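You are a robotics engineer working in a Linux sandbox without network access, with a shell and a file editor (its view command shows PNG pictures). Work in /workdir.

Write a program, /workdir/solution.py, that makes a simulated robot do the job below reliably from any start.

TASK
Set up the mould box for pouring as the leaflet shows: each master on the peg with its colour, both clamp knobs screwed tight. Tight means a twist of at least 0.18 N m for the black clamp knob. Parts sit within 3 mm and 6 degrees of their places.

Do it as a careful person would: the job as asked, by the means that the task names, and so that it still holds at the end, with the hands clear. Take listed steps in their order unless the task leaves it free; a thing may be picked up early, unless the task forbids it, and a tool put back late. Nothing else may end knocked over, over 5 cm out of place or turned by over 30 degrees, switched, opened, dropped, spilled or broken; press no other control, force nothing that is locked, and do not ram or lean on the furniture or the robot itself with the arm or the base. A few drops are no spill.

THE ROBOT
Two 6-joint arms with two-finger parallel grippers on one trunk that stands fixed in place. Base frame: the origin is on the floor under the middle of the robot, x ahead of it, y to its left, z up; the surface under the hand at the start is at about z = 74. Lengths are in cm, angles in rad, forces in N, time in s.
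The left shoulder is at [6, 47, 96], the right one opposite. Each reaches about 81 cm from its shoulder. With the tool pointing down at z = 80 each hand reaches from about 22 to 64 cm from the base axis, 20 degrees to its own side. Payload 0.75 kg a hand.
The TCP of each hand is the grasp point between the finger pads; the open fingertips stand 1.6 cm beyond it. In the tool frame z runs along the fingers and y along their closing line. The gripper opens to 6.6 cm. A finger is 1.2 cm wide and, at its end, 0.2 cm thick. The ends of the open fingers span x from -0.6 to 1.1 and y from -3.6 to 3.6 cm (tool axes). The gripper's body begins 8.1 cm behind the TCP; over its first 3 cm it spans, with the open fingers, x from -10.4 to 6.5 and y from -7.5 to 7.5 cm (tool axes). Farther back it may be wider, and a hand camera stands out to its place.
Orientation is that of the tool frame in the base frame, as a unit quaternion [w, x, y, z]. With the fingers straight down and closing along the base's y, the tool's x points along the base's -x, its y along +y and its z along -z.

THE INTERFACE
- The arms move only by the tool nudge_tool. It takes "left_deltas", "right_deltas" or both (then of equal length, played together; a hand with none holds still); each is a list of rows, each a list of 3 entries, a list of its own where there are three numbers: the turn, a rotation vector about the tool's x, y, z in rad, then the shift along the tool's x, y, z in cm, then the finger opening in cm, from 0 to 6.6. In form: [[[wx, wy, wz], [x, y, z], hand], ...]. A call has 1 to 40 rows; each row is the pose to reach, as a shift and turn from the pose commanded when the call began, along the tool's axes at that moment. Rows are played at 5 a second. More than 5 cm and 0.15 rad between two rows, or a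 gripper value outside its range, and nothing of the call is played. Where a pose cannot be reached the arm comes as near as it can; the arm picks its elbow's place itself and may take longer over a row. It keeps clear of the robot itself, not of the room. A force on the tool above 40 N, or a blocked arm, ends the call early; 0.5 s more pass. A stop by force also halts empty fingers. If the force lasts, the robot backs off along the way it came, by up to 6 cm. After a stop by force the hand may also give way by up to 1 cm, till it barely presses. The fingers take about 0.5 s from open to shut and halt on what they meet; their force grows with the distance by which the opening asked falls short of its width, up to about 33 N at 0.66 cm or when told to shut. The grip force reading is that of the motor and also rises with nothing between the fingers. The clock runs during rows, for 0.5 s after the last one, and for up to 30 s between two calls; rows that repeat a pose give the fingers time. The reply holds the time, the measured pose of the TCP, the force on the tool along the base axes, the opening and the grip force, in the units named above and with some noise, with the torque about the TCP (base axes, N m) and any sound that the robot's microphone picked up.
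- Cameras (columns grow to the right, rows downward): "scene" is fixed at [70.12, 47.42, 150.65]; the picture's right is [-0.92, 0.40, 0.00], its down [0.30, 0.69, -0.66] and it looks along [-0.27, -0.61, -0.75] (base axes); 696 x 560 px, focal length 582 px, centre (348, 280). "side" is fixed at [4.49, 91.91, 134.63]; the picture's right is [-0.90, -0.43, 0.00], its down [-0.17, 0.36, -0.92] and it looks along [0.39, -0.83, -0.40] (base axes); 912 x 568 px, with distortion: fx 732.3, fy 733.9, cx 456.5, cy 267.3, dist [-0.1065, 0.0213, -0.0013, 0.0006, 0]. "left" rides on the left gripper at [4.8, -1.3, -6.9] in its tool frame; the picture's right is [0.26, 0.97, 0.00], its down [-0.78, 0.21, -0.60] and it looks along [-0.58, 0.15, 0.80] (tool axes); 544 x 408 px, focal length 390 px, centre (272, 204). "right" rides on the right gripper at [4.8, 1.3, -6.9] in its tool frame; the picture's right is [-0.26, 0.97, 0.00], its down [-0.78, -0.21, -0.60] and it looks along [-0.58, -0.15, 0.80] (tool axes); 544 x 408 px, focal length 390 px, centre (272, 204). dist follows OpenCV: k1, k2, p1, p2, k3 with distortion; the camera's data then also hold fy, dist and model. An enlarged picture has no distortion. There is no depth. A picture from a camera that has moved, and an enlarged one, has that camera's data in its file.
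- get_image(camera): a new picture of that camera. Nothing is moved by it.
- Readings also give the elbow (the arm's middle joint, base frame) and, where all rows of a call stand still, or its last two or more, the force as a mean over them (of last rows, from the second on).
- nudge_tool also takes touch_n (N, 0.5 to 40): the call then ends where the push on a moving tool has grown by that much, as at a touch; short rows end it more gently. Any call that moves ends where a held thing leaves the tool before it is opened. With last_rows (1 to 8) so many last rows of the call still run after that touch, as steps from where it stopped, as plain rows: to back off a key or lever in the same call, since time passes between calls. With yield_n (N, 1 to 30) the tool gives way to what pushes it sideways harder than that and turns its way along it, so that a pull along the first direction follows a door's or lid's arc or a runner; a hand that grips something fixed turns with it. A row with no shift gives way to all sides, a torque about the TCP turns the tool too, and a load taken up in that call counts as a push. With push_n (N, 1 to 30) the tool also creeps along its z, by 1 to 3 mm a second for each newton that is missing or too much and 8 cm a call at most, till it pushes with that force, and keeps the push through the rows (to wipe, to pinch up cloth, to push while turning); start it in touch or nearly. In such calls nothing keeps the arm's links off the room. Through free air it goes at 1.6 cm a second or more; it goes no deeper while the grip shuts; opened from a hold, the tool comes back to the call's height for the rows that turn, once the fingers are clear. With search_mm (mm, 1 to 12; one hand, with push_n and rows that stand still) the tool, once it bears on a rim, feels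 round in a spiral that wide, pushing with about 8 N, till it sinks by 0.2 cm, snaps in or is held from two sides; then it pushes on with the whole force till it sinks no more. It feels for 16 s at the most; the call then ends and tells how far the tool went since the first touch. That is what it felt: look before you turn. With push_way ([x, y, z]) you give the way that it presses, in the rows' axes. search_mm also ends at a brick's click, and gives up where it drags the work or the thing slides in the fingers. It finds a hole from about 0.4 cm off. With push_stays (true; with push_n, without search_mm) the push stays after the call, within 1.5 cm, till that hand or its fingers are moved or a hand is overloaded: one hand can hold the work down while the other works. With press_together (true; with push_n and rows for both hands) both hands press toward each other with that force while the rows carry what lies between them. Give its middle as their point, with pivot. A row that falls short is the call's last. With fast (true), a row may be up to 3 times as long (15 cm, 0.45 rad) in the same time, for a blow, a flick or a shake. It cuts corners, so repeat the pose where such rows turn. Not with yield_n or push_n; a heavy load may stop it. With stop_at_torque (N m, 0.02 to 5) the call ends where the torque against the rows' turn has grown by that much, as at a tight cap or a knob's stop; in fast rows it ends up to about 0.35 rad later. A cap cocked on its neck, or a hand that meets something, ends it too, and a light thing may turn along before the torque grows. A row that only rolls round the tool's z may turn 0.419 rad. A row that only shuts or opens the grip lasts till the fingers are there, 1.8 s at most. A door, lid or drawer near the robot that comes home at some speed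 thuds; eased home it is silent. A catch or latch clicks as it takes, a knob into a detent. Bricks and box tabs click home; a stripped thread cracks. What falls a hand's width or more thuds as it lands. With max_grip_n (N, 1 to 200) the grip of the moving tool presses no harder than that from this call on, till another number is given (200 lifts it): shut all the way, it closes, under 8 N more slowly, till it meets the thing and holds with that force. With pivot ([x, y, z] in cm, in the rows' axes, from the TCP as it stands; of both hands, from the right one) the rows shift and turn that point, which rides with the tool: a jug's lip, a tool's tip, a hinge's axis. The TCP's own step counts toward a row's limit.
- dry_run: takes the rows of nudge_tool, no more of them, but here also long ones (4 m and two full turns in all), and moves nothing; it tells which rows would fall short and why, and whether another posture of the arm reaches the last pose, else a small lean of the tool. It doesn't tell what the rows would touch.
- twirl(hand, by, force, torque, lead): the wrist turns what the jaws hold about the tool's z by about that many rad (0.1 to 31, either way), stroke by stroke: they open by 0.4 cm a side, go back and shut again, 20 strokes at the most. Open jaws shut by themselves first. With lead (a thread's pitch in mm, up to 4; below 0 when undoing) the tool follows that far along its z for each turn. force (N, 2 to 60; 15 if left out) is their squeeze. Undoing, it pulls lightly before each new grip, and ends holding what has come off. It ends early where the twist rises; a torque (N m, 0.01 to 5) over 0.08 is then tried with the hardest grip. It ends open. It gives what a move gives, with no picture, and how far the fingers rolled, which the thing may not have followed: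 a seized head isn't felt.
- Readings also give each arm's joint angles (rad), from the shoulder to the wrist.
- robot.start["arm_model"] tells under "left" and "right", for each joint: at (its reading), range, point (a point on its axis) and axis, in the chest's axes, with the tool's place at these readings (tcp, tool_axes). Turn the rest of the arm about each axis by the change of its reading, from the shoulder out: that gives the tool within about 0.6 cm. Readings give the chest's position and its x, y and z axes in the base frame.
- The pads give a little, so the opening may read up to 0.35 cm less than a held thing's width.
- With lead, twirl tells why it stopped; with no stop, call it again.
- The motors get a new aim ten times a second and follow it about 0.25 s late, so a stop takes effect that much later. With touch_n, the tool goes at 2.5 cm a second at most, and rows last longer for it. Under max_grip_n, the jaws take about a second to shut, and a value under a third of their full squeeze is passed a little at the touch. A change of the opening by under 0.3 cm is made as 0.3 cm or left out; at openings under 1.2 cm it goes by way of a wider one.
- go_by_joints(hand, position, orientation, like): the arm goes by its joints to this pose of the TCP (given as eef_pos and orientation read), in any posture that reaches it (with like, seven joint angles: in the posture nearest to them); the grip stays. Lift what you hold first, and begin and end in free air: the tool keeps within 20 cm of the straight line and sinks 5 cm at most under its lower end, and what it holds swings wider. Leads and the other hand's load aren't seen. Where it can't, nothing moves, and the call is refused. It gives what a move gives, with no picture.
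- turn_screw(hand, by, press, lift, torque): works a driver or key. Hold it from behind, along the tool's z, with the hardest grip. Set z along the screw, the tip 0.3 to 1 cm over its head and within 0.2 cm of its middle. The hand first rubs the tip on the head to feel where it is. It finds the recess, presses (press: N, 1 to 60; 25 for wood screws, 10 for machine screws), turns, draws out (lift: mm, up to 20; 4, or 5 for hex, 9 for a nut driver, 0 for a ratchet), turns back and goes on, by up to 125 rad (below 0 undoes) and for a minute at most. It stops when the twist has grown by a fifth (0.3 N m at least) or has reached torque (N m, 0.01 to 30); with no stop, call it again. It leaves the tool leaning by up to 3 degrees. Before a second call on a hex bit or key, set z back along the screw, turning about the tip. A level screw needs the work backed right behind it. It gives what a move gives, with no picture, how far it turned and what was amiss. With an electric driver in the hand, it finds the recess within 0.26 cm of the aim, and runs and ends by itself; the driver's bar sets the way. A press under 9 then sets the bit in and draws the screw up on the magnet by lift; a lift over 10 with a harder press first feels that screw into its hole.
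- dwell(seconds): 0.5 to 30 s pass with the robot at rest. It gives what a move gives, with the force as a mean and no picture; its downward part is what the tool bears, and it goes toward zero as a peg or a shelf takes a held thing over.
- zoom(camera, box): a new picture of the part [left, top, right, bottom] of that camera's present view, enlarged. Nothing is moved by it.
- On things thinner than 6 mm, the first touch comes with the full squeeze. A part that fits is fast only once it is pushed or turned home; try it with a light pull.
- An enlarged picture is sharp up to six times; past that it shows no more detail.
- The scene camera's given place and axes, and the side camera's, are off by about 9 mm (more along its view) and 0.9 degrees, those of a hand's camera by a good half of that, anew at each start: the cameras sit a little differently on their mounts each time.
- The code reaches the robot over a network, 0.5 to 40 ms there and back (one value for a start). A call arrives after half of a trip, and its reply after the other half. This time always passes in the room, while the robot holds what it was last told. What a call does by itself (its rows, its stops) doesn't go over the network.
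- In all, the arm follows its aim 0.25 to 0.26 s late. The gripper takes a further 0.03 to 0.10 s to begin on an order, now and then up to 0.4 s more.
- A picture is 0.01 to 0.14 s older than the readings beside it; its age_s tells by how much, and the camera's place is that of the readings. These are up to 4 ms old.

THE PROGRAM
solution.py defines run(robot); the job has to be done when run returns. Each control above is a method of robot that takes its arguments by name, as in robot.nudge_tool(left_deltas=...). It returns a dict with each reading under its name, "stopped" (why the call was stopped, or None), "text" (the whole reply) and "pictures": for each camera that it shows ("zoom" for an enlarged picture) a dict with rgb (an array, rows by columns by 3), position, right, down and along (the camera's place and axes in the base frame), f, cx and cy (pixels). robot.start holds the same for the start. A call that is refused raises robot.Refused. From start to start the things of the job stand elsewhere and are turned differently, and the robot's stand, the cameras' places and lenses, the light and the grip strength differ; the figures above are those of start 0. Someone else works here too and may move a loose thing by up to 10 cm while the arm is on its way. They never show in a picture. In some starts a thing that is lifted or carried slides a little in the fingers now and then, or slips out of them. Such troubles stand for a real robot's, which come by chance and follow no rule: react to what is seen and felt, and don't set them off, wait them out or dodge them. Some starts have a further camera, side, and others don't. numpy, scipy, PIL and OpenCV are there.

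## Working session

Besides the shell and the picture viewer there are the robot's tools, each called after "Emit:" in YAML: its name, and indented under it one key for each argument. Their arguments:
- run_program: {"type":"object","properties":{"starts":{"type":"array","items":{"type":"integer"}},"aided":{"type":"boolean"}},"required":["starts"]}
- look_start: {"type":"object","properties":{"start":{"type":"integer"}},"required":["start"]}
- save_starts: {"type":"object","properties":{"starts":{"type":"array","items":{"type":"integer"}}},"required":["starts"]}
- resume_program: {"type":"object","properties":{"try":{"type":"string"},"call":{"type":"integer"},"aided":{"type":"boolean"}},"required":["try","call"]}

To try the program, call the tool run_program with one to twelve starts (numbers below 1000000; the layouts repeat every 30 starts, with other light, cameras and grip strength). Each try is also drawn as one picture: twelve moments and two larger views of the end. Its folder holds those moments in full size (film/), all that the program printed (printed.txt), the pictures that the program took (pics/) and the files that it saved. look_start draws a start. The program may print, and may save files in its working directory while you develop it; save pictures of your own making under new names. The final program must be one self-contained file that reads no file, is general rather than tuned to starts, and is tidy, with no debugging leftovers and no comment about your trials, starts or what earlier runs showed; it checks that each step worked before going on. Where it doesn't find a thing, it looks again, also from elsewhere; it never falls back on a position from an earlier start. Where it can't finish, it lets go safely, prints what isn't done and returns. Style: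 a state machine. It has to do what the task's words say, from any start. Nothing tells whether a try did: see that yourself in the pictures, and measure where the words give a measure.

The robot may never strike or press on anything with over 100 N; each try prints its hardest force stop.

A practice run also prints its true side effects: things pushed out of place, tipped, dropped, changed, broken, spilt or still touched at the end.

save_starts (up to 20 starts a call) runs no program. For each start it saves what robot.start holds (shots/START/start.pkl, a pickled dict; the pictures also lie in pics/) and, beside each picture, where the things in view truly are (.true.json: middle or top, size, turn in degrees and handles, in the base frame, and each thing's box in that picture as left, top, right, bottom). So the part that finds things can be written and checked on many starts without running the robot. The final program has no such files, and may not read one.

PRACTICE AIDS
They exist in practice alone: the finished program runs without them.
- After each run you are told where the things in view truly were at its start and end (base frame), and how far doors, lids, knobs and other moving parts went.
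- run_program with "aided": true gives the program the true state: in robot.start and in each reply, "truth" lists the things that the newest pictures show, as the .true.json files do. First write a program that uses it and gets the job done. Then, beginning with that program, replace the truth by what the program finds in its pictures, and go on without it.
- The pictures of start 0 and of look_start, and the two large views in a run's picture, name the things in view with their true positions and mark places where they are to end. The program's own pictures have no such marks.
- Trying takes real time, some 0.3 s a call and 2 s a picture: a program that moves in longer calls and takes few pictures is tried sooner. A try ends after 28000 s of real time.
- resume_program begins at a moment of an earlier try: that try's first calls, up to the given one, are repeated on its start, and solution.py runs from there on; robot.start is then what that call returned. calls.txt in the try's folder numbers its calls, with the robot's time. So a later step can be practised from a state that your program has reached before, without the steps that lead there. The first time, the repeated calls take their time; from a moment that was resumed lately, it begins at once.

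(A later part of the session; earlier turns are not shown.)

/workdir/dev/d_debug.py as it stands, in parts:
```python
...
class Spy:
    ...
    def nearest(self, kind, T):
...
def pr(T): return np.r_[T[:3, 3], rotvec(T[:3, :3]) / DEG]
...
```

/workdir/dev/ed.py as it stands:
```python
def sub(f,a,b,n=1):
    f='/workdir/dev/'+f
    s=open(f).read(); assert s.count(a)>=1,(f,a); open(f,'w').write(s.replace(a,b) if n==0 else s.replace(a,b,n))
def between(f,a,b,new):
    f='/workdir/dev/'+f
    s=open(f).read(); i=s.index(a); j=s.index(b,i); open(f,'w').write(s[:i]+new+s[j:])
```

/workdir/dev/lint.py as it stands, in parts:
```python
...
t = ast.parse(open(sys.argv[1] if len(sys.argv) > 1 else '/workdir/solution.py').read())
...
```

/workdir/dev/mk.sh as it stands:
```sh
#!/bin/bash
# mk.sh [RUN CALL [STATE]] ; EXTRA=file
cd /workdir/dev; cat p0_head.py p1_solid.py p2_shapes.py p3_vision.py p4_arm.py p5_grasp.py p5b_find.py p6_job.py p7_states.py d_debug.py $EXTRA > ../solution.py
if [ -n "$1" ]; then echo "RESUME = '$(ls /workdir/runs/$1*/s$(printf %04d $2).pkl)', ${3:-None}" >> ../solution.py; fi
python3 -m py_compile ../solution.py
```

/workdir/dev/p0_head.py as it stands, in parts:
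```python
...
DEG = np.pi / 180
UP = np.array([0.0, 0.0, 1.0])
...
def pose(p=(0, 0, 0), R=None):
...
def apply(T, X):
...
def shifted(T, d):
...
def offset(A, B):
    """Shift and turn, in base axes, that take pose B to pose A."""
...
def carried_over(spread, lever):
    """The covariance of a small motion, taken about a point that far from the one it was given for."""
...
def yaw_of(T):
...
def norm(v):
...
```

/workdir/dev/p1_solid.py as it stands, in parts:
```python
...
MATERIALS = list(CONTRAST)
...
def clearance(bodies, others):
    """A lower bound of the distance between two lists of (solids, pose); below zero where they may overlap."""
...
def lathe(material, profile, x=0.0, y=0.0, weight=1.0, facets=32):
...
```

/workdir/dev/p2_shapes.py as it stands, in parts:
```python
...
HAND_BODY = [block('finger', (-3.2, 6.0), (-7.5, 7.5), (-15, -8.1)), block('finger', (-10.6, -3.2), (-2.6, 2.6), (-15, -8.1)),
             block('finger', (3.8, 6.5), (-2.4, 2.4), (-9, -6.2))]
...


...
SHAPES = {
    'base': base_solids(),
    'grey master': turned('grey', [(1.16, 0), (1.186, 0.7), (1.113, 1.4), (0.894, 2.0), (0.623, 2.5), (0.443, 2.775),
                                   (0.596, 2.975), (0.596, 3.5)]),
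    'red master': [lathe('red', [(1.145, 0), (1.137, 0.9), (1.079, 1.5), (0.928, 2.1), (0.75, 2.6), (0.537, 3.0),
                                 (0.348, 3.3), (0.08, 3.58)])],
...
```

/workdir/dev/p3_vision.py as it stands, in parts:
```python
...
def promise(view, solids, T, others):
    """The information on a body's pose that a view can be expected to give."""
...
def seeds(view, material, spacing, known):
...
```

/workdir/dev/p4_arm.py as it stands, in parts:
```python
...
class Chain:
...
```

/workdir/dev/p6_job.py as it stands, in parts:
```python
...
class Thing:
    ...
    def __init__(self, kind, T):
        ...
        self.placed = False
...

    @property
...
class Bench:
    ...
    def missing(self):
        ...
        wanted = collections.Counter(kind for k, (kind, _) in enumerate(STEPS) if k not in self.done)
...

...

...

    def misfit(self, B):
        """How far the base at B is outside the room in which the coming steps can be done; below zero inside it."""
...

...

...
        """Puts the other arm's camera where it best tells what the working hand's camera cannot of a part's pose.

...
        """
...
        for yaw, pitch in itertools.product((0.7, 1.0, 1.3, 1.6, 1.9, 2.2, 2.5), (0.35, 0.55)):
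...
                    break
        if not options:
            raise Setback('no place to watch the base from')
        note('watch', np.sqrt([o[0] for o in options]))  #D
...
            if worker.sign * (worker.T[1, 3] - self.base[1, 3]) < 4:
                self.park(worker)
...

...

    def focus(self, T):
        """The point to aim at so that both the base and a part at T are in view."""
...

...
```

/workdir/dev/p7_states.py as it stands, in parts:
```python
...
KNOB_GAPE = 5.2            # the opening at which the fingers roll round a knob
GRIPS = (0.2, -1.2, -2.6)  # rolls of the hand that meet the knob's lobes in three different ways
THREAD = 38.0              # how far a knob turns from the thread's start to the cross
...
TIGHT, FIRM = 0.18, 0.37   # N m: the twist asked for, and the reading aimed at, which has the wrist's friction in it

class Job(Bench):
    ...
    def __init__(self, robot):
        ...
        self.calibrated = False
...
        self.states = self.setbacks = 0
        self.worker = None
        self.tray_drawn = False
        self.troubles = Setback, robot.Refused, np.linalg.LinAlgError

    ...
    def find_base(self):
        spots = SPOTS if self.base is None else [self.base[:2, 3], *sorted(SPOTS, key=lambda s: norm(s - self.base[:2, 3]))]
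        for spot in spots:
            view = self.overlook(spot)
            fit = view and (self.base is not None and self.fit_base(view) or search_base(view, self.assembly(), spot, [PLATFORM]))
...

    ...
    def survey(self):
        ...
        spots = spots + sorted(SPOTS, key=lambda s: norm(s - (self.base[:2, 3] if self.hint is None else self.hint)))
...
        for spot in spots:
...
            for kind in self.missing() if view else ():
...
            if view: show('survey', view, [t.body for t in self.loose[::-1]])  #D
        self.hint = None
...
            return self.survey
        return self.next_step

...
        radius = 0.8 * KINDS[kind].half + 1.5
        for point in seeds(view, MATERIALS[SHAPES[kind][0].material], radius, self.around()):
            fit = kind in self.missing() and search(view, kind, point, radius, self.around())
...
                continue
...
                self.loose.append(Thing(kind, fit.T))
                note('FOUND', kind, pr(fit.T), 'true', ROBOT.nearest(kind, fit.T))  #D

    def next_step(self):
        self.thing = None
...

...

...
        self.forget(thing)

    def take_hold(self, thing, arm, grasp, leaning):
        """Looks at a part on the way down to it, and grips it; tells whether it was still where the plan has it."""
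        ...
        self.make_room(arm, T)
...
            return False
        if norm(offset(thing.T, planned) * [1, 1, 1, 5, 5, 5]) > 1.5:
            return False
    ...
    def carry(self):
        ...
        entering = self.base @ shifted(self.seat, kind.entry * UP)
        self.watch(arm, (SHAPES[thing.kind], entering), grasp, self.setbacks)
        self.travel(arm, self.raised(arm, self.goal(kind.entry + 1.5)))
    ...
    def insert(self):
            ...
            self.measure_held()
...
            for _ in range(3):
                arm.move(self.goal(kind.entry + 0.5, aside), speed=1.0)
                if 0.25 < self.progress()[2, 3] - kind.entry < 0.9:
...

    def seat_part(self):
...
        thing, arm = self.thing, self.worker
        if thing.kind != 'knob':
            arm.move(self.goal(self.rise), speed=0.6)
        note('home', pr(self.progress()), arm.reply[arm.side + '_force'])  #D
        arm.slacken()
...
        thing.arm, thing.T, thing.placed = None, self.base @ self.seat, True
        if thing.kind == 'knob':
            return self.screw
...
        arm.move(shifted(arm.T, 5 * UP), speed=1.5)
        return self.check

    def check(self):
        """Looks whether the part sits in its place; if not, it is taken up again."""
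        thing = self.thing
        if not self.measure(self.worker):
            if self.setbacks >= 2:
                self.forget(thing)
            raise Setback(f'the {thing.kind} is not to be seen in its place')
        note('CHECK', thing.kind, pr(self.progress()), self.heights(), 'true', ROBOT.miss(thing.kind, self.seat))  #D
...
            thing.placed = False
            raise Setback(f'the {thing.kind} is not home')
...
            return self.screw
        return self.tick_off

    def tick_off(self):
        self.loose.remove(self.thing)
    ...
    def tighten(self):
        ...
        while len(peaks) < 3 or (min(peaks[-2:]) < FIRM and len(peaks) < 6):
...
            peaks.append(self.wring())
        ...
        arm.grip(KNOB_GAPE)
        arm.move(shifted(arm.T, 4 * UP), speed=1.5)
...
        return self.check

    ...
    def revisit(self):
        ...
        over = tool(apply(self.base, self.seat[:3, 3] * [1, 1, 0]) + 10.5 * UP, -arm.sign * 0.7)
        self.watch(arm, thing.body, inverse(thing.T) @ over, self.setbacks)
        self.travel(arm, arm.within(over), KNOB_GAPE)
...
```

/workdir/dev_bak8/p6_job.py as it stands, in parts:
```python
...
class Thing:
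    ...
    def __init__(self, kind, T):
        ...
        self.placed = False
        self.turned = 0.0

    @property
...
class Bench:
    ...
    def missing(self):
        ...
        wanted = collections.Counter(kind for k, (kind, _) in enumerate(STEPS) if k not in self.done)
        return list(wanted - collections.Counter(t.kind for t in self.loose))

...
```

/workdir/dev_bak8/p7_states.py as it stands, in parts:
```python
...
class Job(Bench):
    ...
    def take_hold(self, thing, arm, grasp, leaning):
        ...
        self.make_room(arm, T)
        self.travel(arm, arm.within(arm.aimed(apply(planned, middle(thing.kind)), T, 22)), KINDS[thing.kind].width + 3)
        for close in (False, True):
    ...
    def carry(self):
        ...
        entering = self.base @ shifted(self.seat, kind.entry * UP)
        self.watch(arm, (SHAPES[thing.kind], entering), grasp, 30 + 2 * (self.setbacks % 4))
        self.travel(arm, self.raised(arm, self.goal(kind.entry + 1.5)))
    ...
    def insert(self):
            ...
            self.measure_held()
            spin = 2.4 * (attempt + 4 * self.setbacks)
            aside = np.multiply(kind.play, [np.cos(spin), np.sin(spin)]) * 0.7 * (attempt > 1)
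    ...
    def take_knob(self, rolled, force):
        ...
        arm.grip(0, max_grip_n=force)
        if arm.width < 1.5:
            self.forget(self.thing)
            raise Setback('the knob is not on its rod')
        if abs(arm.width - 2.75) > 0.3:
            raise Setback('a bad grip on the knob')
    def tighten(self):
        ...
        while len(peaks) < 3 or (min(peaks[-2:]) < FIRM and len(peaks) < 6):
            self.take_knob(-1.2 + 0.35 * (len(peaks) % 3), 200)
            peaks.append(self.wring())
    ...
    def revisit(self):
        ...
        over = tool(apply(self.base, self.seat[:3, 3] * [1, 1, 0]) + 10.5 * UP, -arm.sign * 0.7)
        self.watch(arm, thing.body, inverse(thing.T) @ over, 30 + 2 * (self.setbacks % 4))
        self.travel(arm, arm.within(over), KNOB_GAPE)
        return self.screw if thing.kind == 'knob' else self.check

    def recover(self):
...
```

View /workdir/pics/a.png

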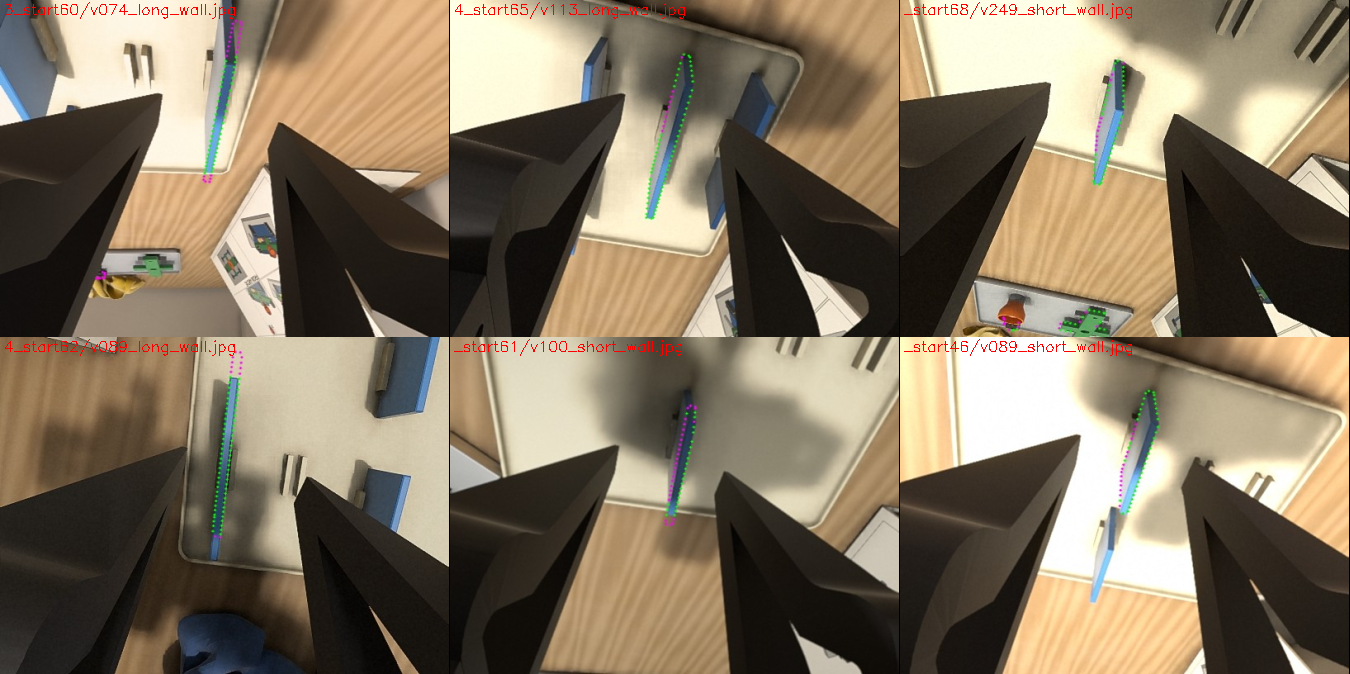

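```bash
cd /workdir; cat > /tmp/e.py <<'E'
import sys; sys.path.insert(0,'/workdir/dev')
from ed import *
between('p6_job.py','    def watch(self, worker','    def focus(self, T):','''    def watch(self, worker, part, grasp, choice):
        """Puts the other arm's camera where it best tells what the working hand's camera cannot of a part's pose.

        choice picks among the good places; 0 is the best.
        """
        arm, kind, others, T = self.other(worker), KINDS[self.thing.kind], self.around(self.thing), part[1]
        working, near = hand(T @ grasp, 3.0), worker.preview(T @ grasp, kind.width)
        taken = [working, PLATFORM] + [(ROLLING_HAND, T @ grasp)] * (self.thing.kind == 'knob')
        own = np.linalg.inv(np.linalg.inv(SKEW) / 4 + promise(near, *part, others))
        base = np.linalg.inv(np.linalg.inv(SKEW) + promise(near, self.assembly(), self.base, [part]))
        known = np.linalg.inv(own + carried_over(base, T[:3, 3] - self.base[:3, 3]))
        weight = np.diag([1 / kind.play[0], 1 / kind.play[1], 5, 0, 5 * kind.half, kind.half / kind.play[1]])
        weight, options = weight @ block_diag(T[:3, :3].T, T[:3, :3].T), []
        for yaw, pitch in itertools.product((0.7, 1.0, 1.3, 1.6, 1.9, 2.2, 2.5), (0.35, 0.55)):
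            for distance in (30, 34, 38):
                X = arm.aimed(self.focus(T), tool(yaw=-arm.sign * yaw, pitch=pitch), distance)
                body = [hand(X, 6.6)]
                if arm.chain.solve(X) is not None and lowest(body) > CRUISE and X[0, 3] > 18 and clearance(body, taken) > 2.9:
                    doubt = np.linalg.inv(known + promise(arm.preview(X, 6.6), *part, others + [working]))
                    options.append((np.trace(weight @ doubt @ weight.T), X))
                    break
        if not options:
            raise Setback('no place to watch the base from')
        note('watch', np.sqrt([o[0] for o in options]))  #D
        X = sorted(options, key=lambda o: o[0])[2 * choice % min(len(options), 7)][1]
        if norm(offset(X, arm.T)) > 1:
            if worker.sign * (worker.T[1, 3] - self.base[1, 3]) < 4:
                self.park(worker)
            self.travel(arm, X)

    def lookout(self, arm, thing, T):
        """Where to look at a part from before gripping it at T. A wall shows well only from the side."""
        point, options = apply(thing.T, middle(thing.kind)), []
        for yaw in (-2.1, -1.05, 1.05, 2.1) if 'wall' in thing.kind else ():
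            X = arm.aimed(point, tool(yaw=yaw_of(thing.T) + yaw), 24)
            if X[0, 3] > 21 and (q := arm.chain.solve(X)) is not None:
                options.append((norm(q - arm.joints(T)) + arm.chain.strain(X), X))
        return min(options, key=lambda o: o[0])[1] if options else arm.within(arm.aimed(point, T, 22))

''')
sub('p2_shapes.py',"(-9, -6.2))]\n","(-9, -6.2))]\nROLLING_HAND = [lathe('finger', [(11, -18), (11, -8.1)], facets=12)]\n")
sub('p6_job.py',"        self.turned = 0.0\n","        self.turned, self.tightened = 0.0, 0\n")
sub('p6_job.py','''        return list(wanted - collections.Counter(t.kind for t in self.loose))''','''        return sorted(wanted - collections.Counter(t.kind for t in self.loose), key=lambda kind: kind in LOOK_ALIKE)''')
sub('p6_job.py','''    def misfit(self, B):''','''    def sits(self, height):
        """Whether the current part stands upright in its guide, at most this far above its seat."""
        T, heights = self.progress(), self.heights()
        return -0.5 < heights.min() and heights.max() < height and norm(T[:2, 3]) < 0.6 and T[2, 2] > np.cos(7 * DEG)

    def misfit(self, B):''')
# survey
between('p7_states.py','        for spot in spots:\n            view = self.overlook(spot) if','    def next_step(self):','''        aside = 4 * min(self.setbacks, 1) * np.array([np.cos(2.4 * self.setbacks), np.sin(2.4 * self.setbacks)])
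        for spot in spots:
            view = self.overlook(spot + aside) if self.missing() else None
            for kind in self.missing() if view else ():
                self.spot_parts(view, kind)
            if view: show('survey', view, [t.body for t in self.loose[::-1]])  #D
        self.hint = None
        if self.missing() and self.phantoms:
            self.hint, self.phantoms = self.phantoms[-1].T[:2, 3], []
            return self.survey
        return self.next_step

    def spot_parts(self, view, kind):
        """Notes the missing parts of a kind that a picture shows, except where one has just been sought in vain."""
        radius = 0.8 * KINDS[kind].half + 1.5
        for point in seeds(view, MATERIALS[SHAPES[kind][0].material], radius, self.around()):
            fit = kind in self.missing() and search(view, kind, point, radius, self.around())
            if not fit or any(t.kind == kind and norm(offset(t.T, fit.T)[:2]) < 1.5 for t in self.phantoms):
                continue
            rival = kind in LOOK_ALIKE and search(view, LOOK_ALIKE[kind], fit.T[:3, 3], radius, self.around())
            if not (rival and rival.support > fit.support):
                self.loose.append(Thing(kind, fit.T))
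                note('FOUND', kind, pr(fit.T), 'true', ROBOT.nearest(kind, fit.T))  #D

''')
sub('p7_states.py',"        self.hint = None\n        self.states","        self.hint, self.phantoms, self.doubted = None, [], []\n        self.states")
between('p7_states.py','        self.travel(arm, arm.within(arm.aimed(apply(planned, middle','        if norm(offset(thing.T, planned)','''        lookout = self.lookout(arm, thing, T)
        self.travel(arm, lookout)
        there = self.see(arm, thing)
        if there and norm(offset(thing.T, planned)[:3]) < 3:
            self.travel(arm, arm.within(back(thing.T @ leaning @ grasp, clear)), KINDS[thing.kind].width + 3)
            if not self.see_close(arm, thing):
                self.travel(arm, lookout)
                there = self.see(arm, thing)
                if there and norm(offset(thing.T, planned)[:3]) < 1.5:
                    self.travel(arm, arm.within(back(thing.T @ leaning @ grasp, clear)), KINDS[thing.kind].width + 3)
        if not there:
            self.doubt(thing)
            return False
''')
sub('p7_states.py','''    def take_hold(self''','''    def doubt(self, thing):
        """Forgets a part that a nearer look does not show. The second time at one spot, that spot is shunned."""
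        if any(t.kind == thing.kind and norm(offset(t.T, thing.T)[:2]) < 2 for t in self.doubted):
            self.phantoms.append(thing)
        self.doubted.append(thing)
        self.forget(thing)

    def take_hold(self''')
sub('p7_states.py',"grasp, 30 + 2 * (self.setbacks % 4))","grasp, self.setbacks)")
sub('p7_states.py',"@ over, 30 + 2 * (self.setbacks % 4))","@ over, self.setbacks)")
between('p7_states.py','            spin = 2.4 * (attempt','            for _ in range(3):\n                arm.move(self.goal(kind.entry + 0.5','''            aside = np.multiply(kind.play, AIMS[self.setbacks % len(AIMS)][attempt])
''')
sub('p7_states.py','TIGHT, FIRM =','''AIMS = [[(0, 0), (0, 0), (0, 1.3), (0, -1.3)],    # in each go, where to aim a part, in units of its play
        [(0, 0), (1.1, 0), (-1.1, 0), (0, 0)],
        [(0, 0), (0.6, 2.2), (-0.6, -2.2), (0, 0)]]
TIGHT, FIRM =''')
between('p7_states.py','    def seat_part(self):','    def tick_off(self):','''    def seat_part(self):
        """Lets the part down to its seat and, if it went there, lets go of it."""
        thing, arm = self.thing, self.worker
        if thing.kind != 'knob':
            arm.move(self.goal(self.rise), speed=0.6)
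        note('home', pr(self.progress()), arm.reply[arm.side + '_force'])  #D
        arm.slacken()
        if thing.kind != 'knob' and self.measure(arm) and not self.sits((KINDS[thing.kind].entry + self.rise) / 2 + 0.1):
            note('STUCK', pr(self.progress()), self.heights(), 'true', ROBOT.miss(thing.kind, self.seat))  #D
            raise Setback(f'the {thing.kind} is stuck')
        thing.arm, thing.T, thing.placed = None, self.base @ self.seat, True
        if thing.kind == 'knob':
            return self.screw
        roomy = (arm.width + more for more in (2.4, 1.9, 1.4, 1.1) if clearance([hand(arm.T, arm.width + more)], self.box()) > 0.15)
        arm.grip(next(roomy, arm.width + 0.8))
        note('released', arm.opening)  #D
        arm.move(shifted(arm.T, 5 * UP), speed=1.5)
        return self.check

    def check(self):
        """Looks whether the part sits in its place; if not, it is taken up again."""
        thing = self.thing
        if not self.measure(self.worker):
            if self.setbacks >= 2:
                self.forget(thing)
            raise Setback(f'the {thing.kind} is not to be seen in its place')
        note('CHECK', thing.kind, pr(self.progress()), self.heights(), 'true', ROBOT.miss(thing.kind, self.seat))  #D
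        if not self.sits(1.2 if thing.kind == 'knob' else 0.5 if KINDS[thing.kind].half else 0.4):
            thing.placed = False
            raise Setback(f'the {thing.kind} is not home')
        if thing.kind == 'knob' and thing.tightened < (1 if self.sits(0.25) else 2):
            return self.screw
        return self.tick_off

''')
sub('p7_states.py',"        self.states = self.setbacks = 0\n        return self.next_step","        self.states = self.setbacks = 0\n        self.phantoms, self.doubted = [], []\n        return self.next_step")
sub('p7_states.py','''        if arm.width < 1.5:
            self.forget(self.thing)
            raise Setback('the knob is not on its rod')
''','')
sub('p7_states.py',"self.take_knob(-1.2 + 0.35 * (len(peaks) % 3), 200)","self.take_knob(GRIPS[len(peaks) % 3], 200)")
sub('p7_states.py','THREAD = 38.0','GRIPS = (0.2, -1.2, -2.6)  # rolls of the hand that meet the knob\'s lobes in three different ways\nTHREAD = 38.0')
sub('p7_states.py','''        arm.move(shifted(arm.T, 4 * UP), speed=1.5)
        return self.tick_off''','''        arm.move(shifted(arm.T, 4 * UP), speed=1.5)
        self.thing.tightened += 1
        return self.check''')
sub('p7_states.py',"        return self.screw if thing.kind == 'knob' else self.check\n","        return self.check\n")
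E
python3 /tmp/e.py; ./dev/mk.sh; python3 dev/lint.py; grep -n "def take_hold" -A42 dev/p7_states.py | sed -n 8,30p
```

```text
undefined {} {'get_image': 1936, '__dict__': 1918}
unused ['run'] ['LAGS']
172-        self.make_room(arm, T)
173-        lookout = self.lookout(arm, thing, T)
174-        self.travel(arm, lookout)
175-        there = self.see(arm, thing)
176-        if there and norm(offset(thing.T, planned)[:3]) < 3:
177-            self.travel(arm, arm.within(back(thing.T @ leaning @ grasp, clear)), KINDS[thing.kind].width + 3)
178-            if not self.see_close(arm, thing):
179-                self.travel(arm, lookout)
180-                there = self.see(arm, thing)
181-                if there and norm(offset(thing.T, planned)[:3]) < 1.5:
182-                    self.travel(arm, arm.within(back(thing.T @ leaning @ grasp, clear)), KINDS[thing.kind].width + 3)
183-        if not there:
184-            self.doubt(thing)
185-            return False
186-        if norm(offset(thing.T, planned) * [1, 1, 1, 5, 5, 5]) > 1.5:
187-            return False
188-        T = thing.T @ leaning @ grasp
189-        self.missed.append(T)
190-        arm.move(back(T, clear), opening=gape(thing.kind, leaning))
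191-        arm.move(T, speed=1.2)
192-        arm.settle(T, 0.3, 1)
193-        arm.grip(0, max_grip_n=KINDS[thing.kind].grip)
194-        note('at grasp', po(arm.T, T), 'width', arm.width)  #D
```

```bash
cd /workdir; cat > /tmp/e.py <<'E'
import sys; sys.path.insert(0,'/workdir/dev')
from ed import *
between('p7_states.py','    def take_hold(self','        T = thing.T @ leaning @ grasp\n        self.missed.append','''    def approach(self, thing, arm, over):
        """Looks at a part on the way to the pose over, given in its frame; tells whether it is still where it was."""
        planned, lookout = thing.T, self.lookout(arm, thing, arm.within(thing.T @ over))
        self.make_room(arm, planned @ over)
        for last in (False, True):
            self.travel(arm, lookout)
            if not self.see(arm, thing):
                self.doubt(thing)
                return False
            if norm(offset(thing.T, planned) * [1, 1, 1, 5, 5, 5]) > 1.8:
                return False
            self.travel(arm, arm.within(thing.T @ over), KINDS[thing.kind].width + 3)
            if self.see_close(arm, thing) or last:
                return True

    def take_hold(self, thing, arm, grasp, leaning):
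        """Grips a part as planned; tells whether it was still there to be gripped so."""
        T = thing.T @ leaning @ grasp
        top = max(apply(thing.T, s.points)[:, 2].max() for s in SHAPES[thing.kind])
        clear = (top + 0.9 - apply(T, TIP)[2]) / -T[2, 2]
        note('plan', thing.kind, arm.side, 'tip', apply(grasp, TIP), 'way', grasp[:3, 2], 'lean', pr(leaning)[3], arm.chain.stretch(T))  #D
        if not self.approach(thing, arm, back(leaning @ grasp, clear)):
            return False
''')
sub('p6_job.py','''        """Where to look at a part from before gripping it at T. A wall shows well only from the side."""''','''        """Where to look at a part from on the tool's way to T. A wall shows well only from the side."""''')
sub('p6_job.py',"norm(q - arm.joints(T)) + arm.chain.strain(X)","norm(offset(X, T)[3:]) + 0.3 * abs(q[5]) + arm.chain.strain(X)")
E
python3 /tmp/e.py; ./dev/mk.sh; python3 dev/lint.py
```

```text
undefined {} {'get_image': 1936, '__dict__': 1918}
unused ['run'] ['LAGS']
```

Emit:
run_program:
  starts: [63,64,65,66,68,69]
  aided: true

```text
start 63: the program ran to its end; ended at 1567 s after 1223 calls; force stops 0; side effects: none; picture: runs/035_start63/film.png
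truly, at the start (base frame, cm): mould box base middle [55.7, -2.4, 78.4], turned 27.0 degrees; grey nozzle master middle [48.0, 15.8, 76.1], turned -90.0 degrees; red nose master middle [48.0, 28.2, 76.2], turned -90.0 degrees; yellow tank master middle [48.0, 22.0, 76.2], turned -90.0 degrees; long mould wall middle [66.0, 25.5, 77.0], turned -90.0 degrees; short mould wall middle [55.5, 27.5, 77.0], turned -90.0 degrees; long mould wall middle [61.0, 25.5, 77.0], turned -90.0 degrees; short mould wall middle [55.5, 17.5, 77.0], turned -90.0 degrees; green clamp cross middle [61.0, -29.1, 75.7], turned -96.0 degrees; orange pouring cup middle [48.7, -21.8, 76.3], turned -96.0 degrees; black clamp knob middle [48.0, -28.6, 75.2], turned -96.0 degrees; black clamp knob middle [47.4, -34.8, 75.2], turned -96.0 degrees; cream mould tray middle [56.0, 22.0, 74.7], turned -90.0 degrees; blue t-shirt middle [53.7, 50.8, 78.6], its own corners (two of the hem, then the upper outer ends) [[54.2, 53.5, 78.6], [44.5, 49.6, 74.1], [52.1, 53.4, 74.1], [60.2, 39.3, 74.1]], the middle of its top edge [52.7, 47.7, 74.7], 12% lying open
truly, at the end (base frame, cm): mould box base middle [28.7, -6.6, 78.4], turned 39.0 degrees; grey nozzle master middle [26.1, -8.7, 77.1], turned -96.0 degrees; red nose master middle [28.7, -6.5, 77.2], turned -172.0 degrees; yellow tank master middle [31.4, -4.4, 77.2], turned -112.0 degrees; long mould wall middle [31.1, -9.5, 78.0], turned -141.0 degrees; short mould wall middle [24.0, -10.3, 78.0], turned -51.0 degrees; long mould wall middle [26.3, -3.6, 78.0], turned -141.0 degrees; short mould wall middle [33.4, -2.8, 78.0], turned -51.0 degrees; green clamp cross middle [28.7, -6.6, 81.0], turned -141.0 degrees; orange pouring cup middle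 [28.3, -6.9, 82.7], turned -77.0 degrees; black clamp knob middle [22.2, -11.8, 82.2], turned 174.0 degrees; black clamp knob middle [35.3, -1.3, 82.2], turned 139.0 degrees; blue t-shirt middle [53.7, 50.8, 78.6], its own corners (two of the hem, then the upper outer ends) [[54.2, 53.5, 78.6], [44.5, 49.6, 74.1], [52.1, 53.4, 74.1], [60.2, 39.3, 74.1]], the middle of its top edge [52.7, 47.7, 74.7], 12% lying open; grey mould tray middle [54.0, -28.6, 74.8], turned -96.0 degrees; yellow duster middle [49.3, -57.6, 75.6], its own corners [[53.8, -54.2, 74.1], [60.3, -62.9, 74.1], [39.9, -53.6, 74.5], [38.1, -50.3, 75.1]], 24% lying open; cream mould tray middle [54.5, 21.7, 74.7], turned -90.0 degrees
Setback: stopped in row 16 (left hand): the held thing left the tool; the commanded pose is now the measured one
Setback: the short wall does not go in
Setback: the cup is not to be seen in the hand
Setback: the cup is not home
Setback: the cup is not to be seen
Setback: the cup is not to be seen
Setback: the cup is not to be seen
Setback: the cup is not to be seen
Setback: the cup is not to be seen
Setback: the cup is not to be seen
Setback: the cup is not to be seen
Setback: the cup is not to be seen
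Not done: cup

start 64: the program ran to its end; ended at 1051 s after 864 calls; force stops 0; side effects: none; picture: runs/035_start64/film.png
truly, at the start (base frame, cm): mould box base middle [50.7, -3.1, 78.4], turned -95.0 degrees; grey nozzle master middle [48.0, 15.8, 76.1], turned -90.0 degrees; red nose master middle [48.0, 28.2, 76.2], turned -90.0 degrees; yellow tank master middle [48.0, 22.0, 76.2], turned -90.0 degrees; long mould wall middle [66.0, 25.5, 77.0], turned -90.0 degrees; short mould wall middle [55.5, 27.5, 77.0], turned -90.0 degrees; long mould wall middle [61.0, 25.5, 77.0], turned -90.0 degrees; short mould wall middle [55.5, 17.5, 77.0], turned -90.0 degrees; green clamp cross middle [61.2, -32.9, 75.7], turned -93.0 degrees; orange pouring cup middle [48.5, -26.3, 76.3], turned -93.0 degrees; black clamp knob middle [48.2, -33.1, 75.2], turned -93.0 degrees; black clamp knob middle [47.9, -39.3, 75.2], turned -93.0 degrees; cream mould tray middle [56.0, 22.0, 74.7], turned -90.0 degrees; grey mould tray middle [54.2, -32.6, 74.8], turned -93.0 degrees
truly, at the end (base frame, cm): mould box base middle [29.0, -5.7, 78.4], turned -104.0 degrees; grey nozzle master middle [29.9, -2.4, 77.1], turned -75.0 degrees; red nose master middle [29.0, -5.7, 77.2], turned -150.0 degrees; yellow tank master middle [28.2, -9.0, 77.2], turned -76.0 degrees; long mould wall middle [25.4, -4.8, 78.0], turned 76.0 degrees; short mould wall middle [27.5, -11.5, 78.0], turned -14.0 degrees; long mould wall middle [32.7, -6.6, 78.0], turned -104.0 degrees; short mould wall middle [30.5, 0.1, 78.0], turned -14.0 degrees; green clamp cross middle [29.1, -5.8, 81.0], turned -104.0 degrees; orange pouring cup middle [29.0, -5.7, 82.1],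 turned -60.0 degrees; black clamp knob middle [31.1, 2.4, 82.2], turned 39.0 degrees; black clamp knob middle [27.0, -13.8, 82.2], turned -35.0 degrees; grey mould tray middle [54.2, -32.6, 74.8], turned -92.0 degrees; blue t-shirt middle [53.7, 50.8, 78.6], its own corners (two of the hem, then the upper outer ends) [[54.3, 53.5, 78.6], [44.5, 49.6, 74.1], [52.2, 53.3, 74.1], [60.3, 39.2, 74.1]], the middle of its top edge [52.7, 47.7, 74.7], 12% lying open; yellow duster middle [49.3, -57.6, 75.6], its own corners [[53.8, -54.3, 74.1], [60.3, -63.0, 74.1], [39.9, -53.6, 74.5], [38.1, -50.3, 75.1]], 24% lying open; cream mould tray middle [55.8, 22.0, 74.7], turned -90.0 degrees
Setback: stopped in row 27 (left hand): the arm was blocked (hand on the other arm); the commanded pose is now the measured one
Setback: the knob does not go in
The mould box is set up.

start 65: the program ran to its end; ended at 1204 s after 940 calls; force stops 0; side effects: none; picture: runs/035_start65/film.png
truly, at the start (base frame, cm): mould box base middle [54.7, 2.1, 78.4], turned 141.0 degrees; grey nozzle master middle [48.0, 20.8, 76.1], turned -90.0 degrees; red nose master middle [48.0, 33.2, 76.2], turned -90.0 degrees; yellow tank master middle [48.0, 27.0, 76.2], turned -90.0 degrees; long mould wall middle [66.0, 30.5, 77.0], turned -90.0 degrees; short mould wall middle [55.5, 32.5, 77.0], turned -90.0 degrees; long mould wall middle [61.0, 30.5, 77.0], turned -90.0 degrees; short mould wall middle [55.5, 22.5, 77.0], turned -90.0 degrees; green clamp cross middle [62.0, -23.4, 75.7], turned -87.0 degrees; orange pouring cup middle [48.7, -18.0, 76.3], turned -87.0 degrees; black clamp knob middle [49.0, -24.8, 75.2], turned -87.0 degrees; black clamp knob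 middle [49.3, -31.0, 75.2], turned -87.0 degrees; cream mould tray middle [56.0, 27.0, 74.7], turned -90.0 degrees; blue t-shirt middle [53.7, 55.8, 78.6], its own corners (two of the hem, then the upper outer ends) [[54.3, 58.5, 78.6], [44.5, 54.6, 74.1], [52.2, 58.3, 74.1], [60.3, 44.2, 74.1]], the middle of its top edge [52.7, 52.7, 74.7], 12% lying open; grey mould tray middle [55.0, -23.7, 74.8], turned -87.0 degrees
truly, at the end (base frame, cm): mould box base middle [30.7, 0.8, 78.4], turned 149.0 degrees; grey nozzle master middle [33.6, -1.0, 77.1], turned -166.0 degrees; red nose master middle [30.7, 0.7, 77.2], turned -137.0 degrees; yellow tank master middle [27.8, 2.5, 77.2], turned -92.0 degrees; long mould wall middle [32.6, 4.0, 78.0], turned 149.0 degrees; short mould wall middle [35.8, -2.4, 78.0], turned -121.0 degrees; long mould wall middle [28.7, -2.5, 78.0], turned -31.0 degrees; short mould wall middle [25.6, 3.9, 78.0], turned -121.0 degrees; green clamp cross middle [30.7, 0.6, 81.0], turned -31.0 degrees; orange pouring cup middle [48.7, -18.0, 76.3], turned -87.0 degrees; black clamp knob middle [23.5, 5.1, 82.2], turned -137.0 degrees; black clamp knob middle [23.9, 5.1, 83.8], turned -132.0 degrees; yellow duster middle [49.3, -52.6, 75.6], its own corners [[53.8, -49.3, 74.1], [60.3, -58.0, 74.1], [39.9, -48.6, 74.5], [38.1, -45.3, 75.1]], 24% lying open; cream mould tray middle [55.0, 27.1, 74.7], turned -89.0 degrees; grey mould tray middle [55.0, -23.7, 74.8], turned -87.0 degrees; blue t-shirt middle [53.7, 55.8, 78.6], its own corners (two of the hem, then the upper outer ends) [[54.3, 58.5, 78.6], [44.5, 54.6, 74.1], [52.2, 58.3, 74.1], [60.3, 44.2, 74.1]], the middle of its top edge [52.7, 52.7, 74.7], 12% lying open
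Setback: stopped in row 11 (right hand): the held thing left the tool; the commanded pose is now the measured one
Setback: stopped in row 16 (left hand): the held thing left the tool; the commanded pose is now the measured one
Setback: the knob is not to be seen in its place
Setback: the knob is not home
Setback: no grasp on the knob
Setback: the knob is not to be seen in the hand
Setback: the knob is not home
Setback: the knob is not to be seen in the hand
Setback: the knob is not to be seen in the hand
Setback: the knob is not to be seen in the hand
Setback: the knob is not to be seen in the hand
Setback: the knob is not to be seen in the hand
Not done: knob, knob, cup

start 66: the program ran to its end; ended at 1967 s after 1329 calls; force stops 1, the hardest at 40 N; side effects: none; picture: runs/035_start66/film.png
truly, at the start (base frame, cm): mould box base middle [49.1, -12.1, 78.4], turned 145.0 degrees; grey nozzle master middle [48.0, 5.8, 76.1], turned -90.0 degrees; red nose master middle [48.0, 18.2, 76.2], turned -90.0 degrees; yellow tank master middle [48.0, 12.0, 76.2], turned -90.0 degrees; long mould wall middle [66.0, 15.5, 77.0], turned -90.0 degrees; short mould wall middle [55.5, 17.5, 77.0], turned -90.0 degrees; long mould wall middle [61.0, 15.5, 77.0], turned -90.0 degrees; short mould wall middle [55.5, 7.5, 77.0], turned -90.0 degrees; green clamp cross middle [62.9, -42.3, 75.7], turned -90.0 degrees; orange pouring cup middle [49.9, -36.2, 76.3], turned -90.0 degrees; black clamp knob middle [49.9, -43.0, 75.2], turned -90.0 degrees; black clamp knob middle [49.8, -49.2, 75.2], turned -90.0 degrees; grey mould tray middle [55.9, -42.2, 74.8], turned -90.0 degrees; cream mould tray middle [56.0, 12.0, 74.7], turned -90.0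 degrees
truly, at the end (base frame, cm): mould box base middle [28.3, -2.6, 78.4], turned 149.0 degrees; grey nozzle master middle [31.3, -4.3, 77.1], turned -75.0 degrees; red nose master middle [28.3, -2.6, 77.2], turned -105.0 degrees; yellow tank master middle [25.4, -0.8, 77.2], turned -166.0 degrees; long mould wall middle [30.3, 0.6, 78.0], turned -31.0 degrees; short mould wall middle [23.2, 0.5, 78.0], turned -121.0 degrees; long mould wall middle [26.4, -5.8, 78.0], turned -31.0 degrees; short mould wall middle [33.5, -5.6, 78.0], turned -121.0 degrees; green clamp cross middle [28.4, -2.7, 81.0], turned -31.0 degrees; orange pouring cup middle [50.1, -35.1, 76.3], turned -89.0 degrees; black clamp knob middle [21.1, 1.7, 82.2], turned 18.0 degrees; black clamp knob middle [18.7, 7.5, 74.8], turned -131.0 degrees; blue t-shirt middle [53.7, 40.8, 78.6], its own corners (two of the hem, then the upper outer ends) [[54.3, 43.5, 78.6], [44.5, 39.6, 74.1], [52.2, 43.3, 74.1], [60.3, 29.2, 74.1]], the middle of its top edge [52.7, 37.7, 74.7], 12% lying open; grey mould tray middle [56.1, -41.2, 74.8], turned -90.0 degrees; cream mould tray middle [52.3, 12.4, 74.7], turned -87.0 degrees; yellow duster middle [49.3, -67.6, 75.6], its own corners [[53.8, -64.3, 74.1], [60.3, -73.0, 74.1], [39.9, -63.6, 74.5], [38.1, -60.3, 75.1]], 24% lying open
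Setback: the grey master is not to be seen in the hand
Setback: stopped in row 2 (left hand): the force on the tool passed its limit at 40 N (the readings are from after the stop); the commanded pose is now the measured one
Setback: stopped in row 13 (right hand): the held thing left the tool; the commanded pose is now the measured one
Setback: stopped in row 13 (right hand): the held thing left the tool; the commanded pose is now the measured one
Setback: the knob is not to be seen in its place
Setback: the knob is not to be seen in the hand
Setback: the knob is not to be seen in the hand
Setback: the knob is not to be seen in the hand
Setback: the knob is not to be seen in the hand
Setback: the knob is not to be seen
Setback: the knob is not to be seen
Setback: the knob is not to be seen
Setback: the knob is not to be seen
Setback: the knob is not to be seen
Setback: the knob is not to be seen
Setback: the knob is not to be seen
Setback: the knob is not to be seen
Setback: the knob is not to be seen
Setback: the knob is not to be seen
Not done: knob, cup

start 68: the program ran to its end; ended at 1083 s after 692 calls; force stops 0; side effects: none; picture: runs/035_start68/film.png
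truly, at the start (base frame, cm): mould box base middle [50.3, -3.1, 78.4], turned 46.0 degrees; grey nozzle master middle [48.0, 15.8, 76.1], turned -90.0 degrees; red nose master middle [48.0, 28.2, 76.2], turned -90.0 degrees; yellow tank master middle [48.0, 22.0, 76.2], turned -90.0 degrees; long mould wall middle [66.0, 25.5, 77.0], turned -90.0 degrees; short mould wall middle [55.5, 27.5, 77.0], turned -90.0 degrees; long mould wall middle [61.0, 25.5, 77.0], turned -90.0 degrees; short mould wall middle [55.5, 17.5, 77.0], turned -90.0 degrees; green clamp cross middle [62.2, -32.4, 75.7], turned -92.0 degrees; orange pouring cup middle [49.4, -26.0, 76.3], turned -92.0 degrees; black clamp knob middle [49.2, -32.8, 75.2], turned -92.0 degrees; black clamp knob middle [49.0, -39.0, 75.2], turned -92.0 degrees; blue t-shirt middle [53.7, 50.8, 78.6], its own corners (two of the hem, then the upper outer ends) [[54.2, 53.5, 78.6], [44.5, 49.6, 74.1], [52.1, 53.4, 74.1], [60.2, 39.3, 74.1]], the middle of its top edge [52.7, 47.7, 74.7], 12% lying open; grey mould tray middle [55.2, -32.2, 74.8], turned -92.0 degrees
truly, at the end (base frame, cm): mould box base middle [28.8, 0.8, 78.4], turned 35.0 degrees; grey nozzle master middle [26.0, -1.2, 77.1], turned -115.0 degrees; red nose master middle [28.8, 0.8, 77.2], turned 171.0 degrees; yellow tank master middle [31.6, 2.8, 77.2], turned 155.0 degrees; long mould wall middle [31.0, -2.3, 78.0], turned -145.0 degrees; short mould wall middle [33.7, 4.3, 78.0], turned -54.0 degrees; long mould wall middle [26.6, 3.9, 78.0], turned -145.0 degrees; short mould wall middle [23.9, -2.7, 78.0], turned -55.0 degrees; green clamp cross middle [62.2, -32.4, 75.7], turned -92.0 degrees; orange pouring cup middle [49.4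, -26.0, 76.3], turned -92.0 degrees; black clamp knob middle [49.2, -32.8, 75.2], turned -92.0 degrees; black clamp knob middle [49.0, -39.0, 75.2], turned -92.0 degrees; blue t-shirt middle [53.7, 50.8, 78.6], its own corners (two of the hem, then the upper outer ends) [[54.2, 53.5, 78.6], [44.5, 49.6, 74.1], [52.1, 53.4, 74.1], [60.2, 39.3, 74.1]], the middle of its top edge [52.7, 47.7, 74.7], 12% lying open; grey mould tray middle [55.2, -32.2, 74.8], turned -92.0 degrees; yellow duster middle [49.3, -57.6, 75.6], its own corners [[53.8, -54.2, 74.1], [60.3, -62.9, 74.1], [39.9, -53.6, 74.5], [38.1, -50.3, 75.1]], 24% lying open; cream mould tray middle [55.1, 22.1, 74.7], turned -89.0 degrees
Setback: stopped in row 1 (right hand): the held thing left the tool; the commanded pose is now the measured one
Setback: stopped in row 14 (left hand): the arm was blocked (hand on the other arm); the commanded pose is now the measured one
Setback: the short wall is not home
Setback: the short wall is not to be seen
Setback: the short wall is not to be seen
Setback: the short wall is not to be seen
Setback: the short wall is not to be seen
Setback: the short wall is not to be seen
Setback: the short wall is not to be seen
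Setback: the short wall is not to be seen
Setback: the short wall is not to be seen
Not done: short wall, cross, knob, knob, cup

start 69: the program ran to its end; ended at 1349 s after 974 calls; force stops 0; side effects: none; picture: runs/035_start69/film.png
truly, at the start (base frame, cm): mould box base middle [50.8, -10.3, 78.4], turned 12.0 degrees; grey nozzle master middle [48.0, 10.8, 76.1], turned -90.0 degrees; red nose master middle [48.0, 23.2, 76.2], turned -90.0 degrees; yellow tank master middle [48.0, 17.0, 76.2], turned -90.0 degrees; long mould wall middle [66.0, 20.5, 77.0], turned -90.0 degrees; short mould wall middle [55.5, 22.5, 77.0], turned -90.0 degrees; long mould wall middle [61.0, 20.5, 77.0], turned -90.0 degrees; short mould wall middle [55.5, 12.5, 77.0], turned -90.0 degrees; green clamp cross middle [61.5, -36.2, 75.7], turned -82.0 degrees; orange pouring cup middle [47.8, -31.9, 76.3], turned -82.0 degrees; black clamp knob middle [48.7, -38.7, 75.2], turned -82.0 degrees; black clamp knob middle [49.5, -44.8, 75.2], turned -82.0 degrees; cream mould tray middle [56.0, 17.0, 74.7], turned -90.0 degrees
truly, at the end (base frame, cm): mould box base middle [30.2, -2.1, 78.4], turned -13.0 degrees; grey nozzle master middle [26.9, -1.3, 77.1], turned 180.0 degrees; red nose master middle [30.3, -2.0, 77.2], turned -100.0 degrees; yellow tank master middle [33.6, -2.8, 77.2], turned -163.0 degrees; long mould wall middle [29.4, -5.8, 78.0], turned -13.0 degrees; short mould wall middle [36.1, -3.4, 78.0], turned -103.0 degrees; long mould wall middle [31.1, 1.6, 78.0], turned 167.0 degrees; short mould wall middle [24.4, -0.7, 78.0], turned -103.0 degrees; green clamp cross middle [30.3, -2.1, 81.0], turned -13.0 degrees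; orange pouring cup middle [43.2, -29.9, 75.9], turned 46.0 degrees; black clamp knob middle [38.4, -4.0, 82.2], turned 158.0 degrees; black clamp knob middle [22.0, -0.1, 82.2], turned -122.0 degrees; blue t-shirt middle [53.7, 45.8, 78.6], its own corners (two of the hem, then the upper outer ends) [[54.2, 48.5, 78.6], [44.5, 44.6, 74.1], [52.1, 48.4, 74.1], [60.2, 34.3, 74.1]], the middle of its top edge [52.7, 42.7, 74.7], 12% lying open; grey mould tray middle [54.5, -37.3, 74.8], turned -82.0 degrees; cream mould tray middle [51.9, 17.3, 74.7], turned -88.0 degrees; yellow duster middle [49.3, -62.6, 75.6], its own corners [[53.8, -59.2, 74.1], [60.3, -67.9, 74.1], [39.9, -58.6, 74.5], [38.1, -55.3, 75.1]], 24% lying open
Setback: stopped in row 11 (right hand): the held thing left the tool; the commanded pose is now the measured one
Setback: stopped in row 4 (right hand): the held thing left the tool; the commanded pose is now the measured one
Setback: the cup is not to be seen in the hand
Setback: the cup is not to be seen in the hand
Setback: the cup is not to be seen in the hand
Setback: the cup is not to be seen in the hand
Setback: the cup is not to be seen in the hand
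Setback: the cup is not to be seen in the hand
Setback: the cup is not to be seen in the hand
Setback: the cup is not to be seen in the hand
Setback: the cup is not to be seen in the hand
Setback: the cup is not to be seen in the hand
Not done: cup
```

```bash
cd /workdir; python3 dev/st.py 035 | cut -c1-200; grep -n "SETBACK" runs/035_start68/log.txt | head -4 | cut -c1-110; t=$(grep "not home" runs/035_start68/log.txt | head -1 | awk '{print $1}'); W=170 ./l 035_start68 $(echo "$t-14"|bc) $(echo "$t+22"|bc) "trim\|convincing\| base " | head -32
```

```text
grey master 0 0 0 0 0 0
yellow master 0 0 0 0 0 0
red master 0 0 0 0 0 0
long wall 0 0 0 0 0 0 0 1 0 0 0 1
short wall 0 3x 0 0 0 0 0 0 0 0 0 0 1
cross 0 0 0 0 0
knob 0 0 0 3x 0 0 0 0x 0 0x 0x 0x 0 0 0
cup 2x 0 1x 0x
393 [  0.83 363.39  -0.09  -0.04   0.25  -0.03   0.3    0.05] [  0.09 118.15   0.18   0.17   0.25   0.35   0.56   0.19] [  0.97 583.8    0.37   0.35   0.71   0.71   1.11   0.35]
14:  30.6 SETBACK stopped in row 1 (right hand): the held thing left the tool; the commanded pose is now the m
328: 370.4 SETBACK stopped in row 14 (left hand): the arm was blocked (hand on the other arm); the commanded p
361: 415.3 SETBACK the short wall is not home
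383: 494.3 SETBACK the short wall is not to be seenbash: bc: command not found
bash: bc: command not found
awk: warning: escape sequence `\|' treated as plain `|'
awk: fatal: cannot open file `-v' for reading: No such file or directory
```

```bash
cd /workdir; t=$(grep "cup is not to be seen in the hand" runs/035_start63/log.txt | head -1 | awk '{print $1}'); W=170 ./l 035_start63 $(echo "$t-40"|bc) $(echo "$t+60"|bc) "trim\|convincing\| base " | head -50
```

```text
bash: bc: command not found
bash: bc: command not found
awk: warning: escape sequence `\|' treated as plain `|'
awk: fatal: cannot open file `-v' for reading: No such file or directory
```

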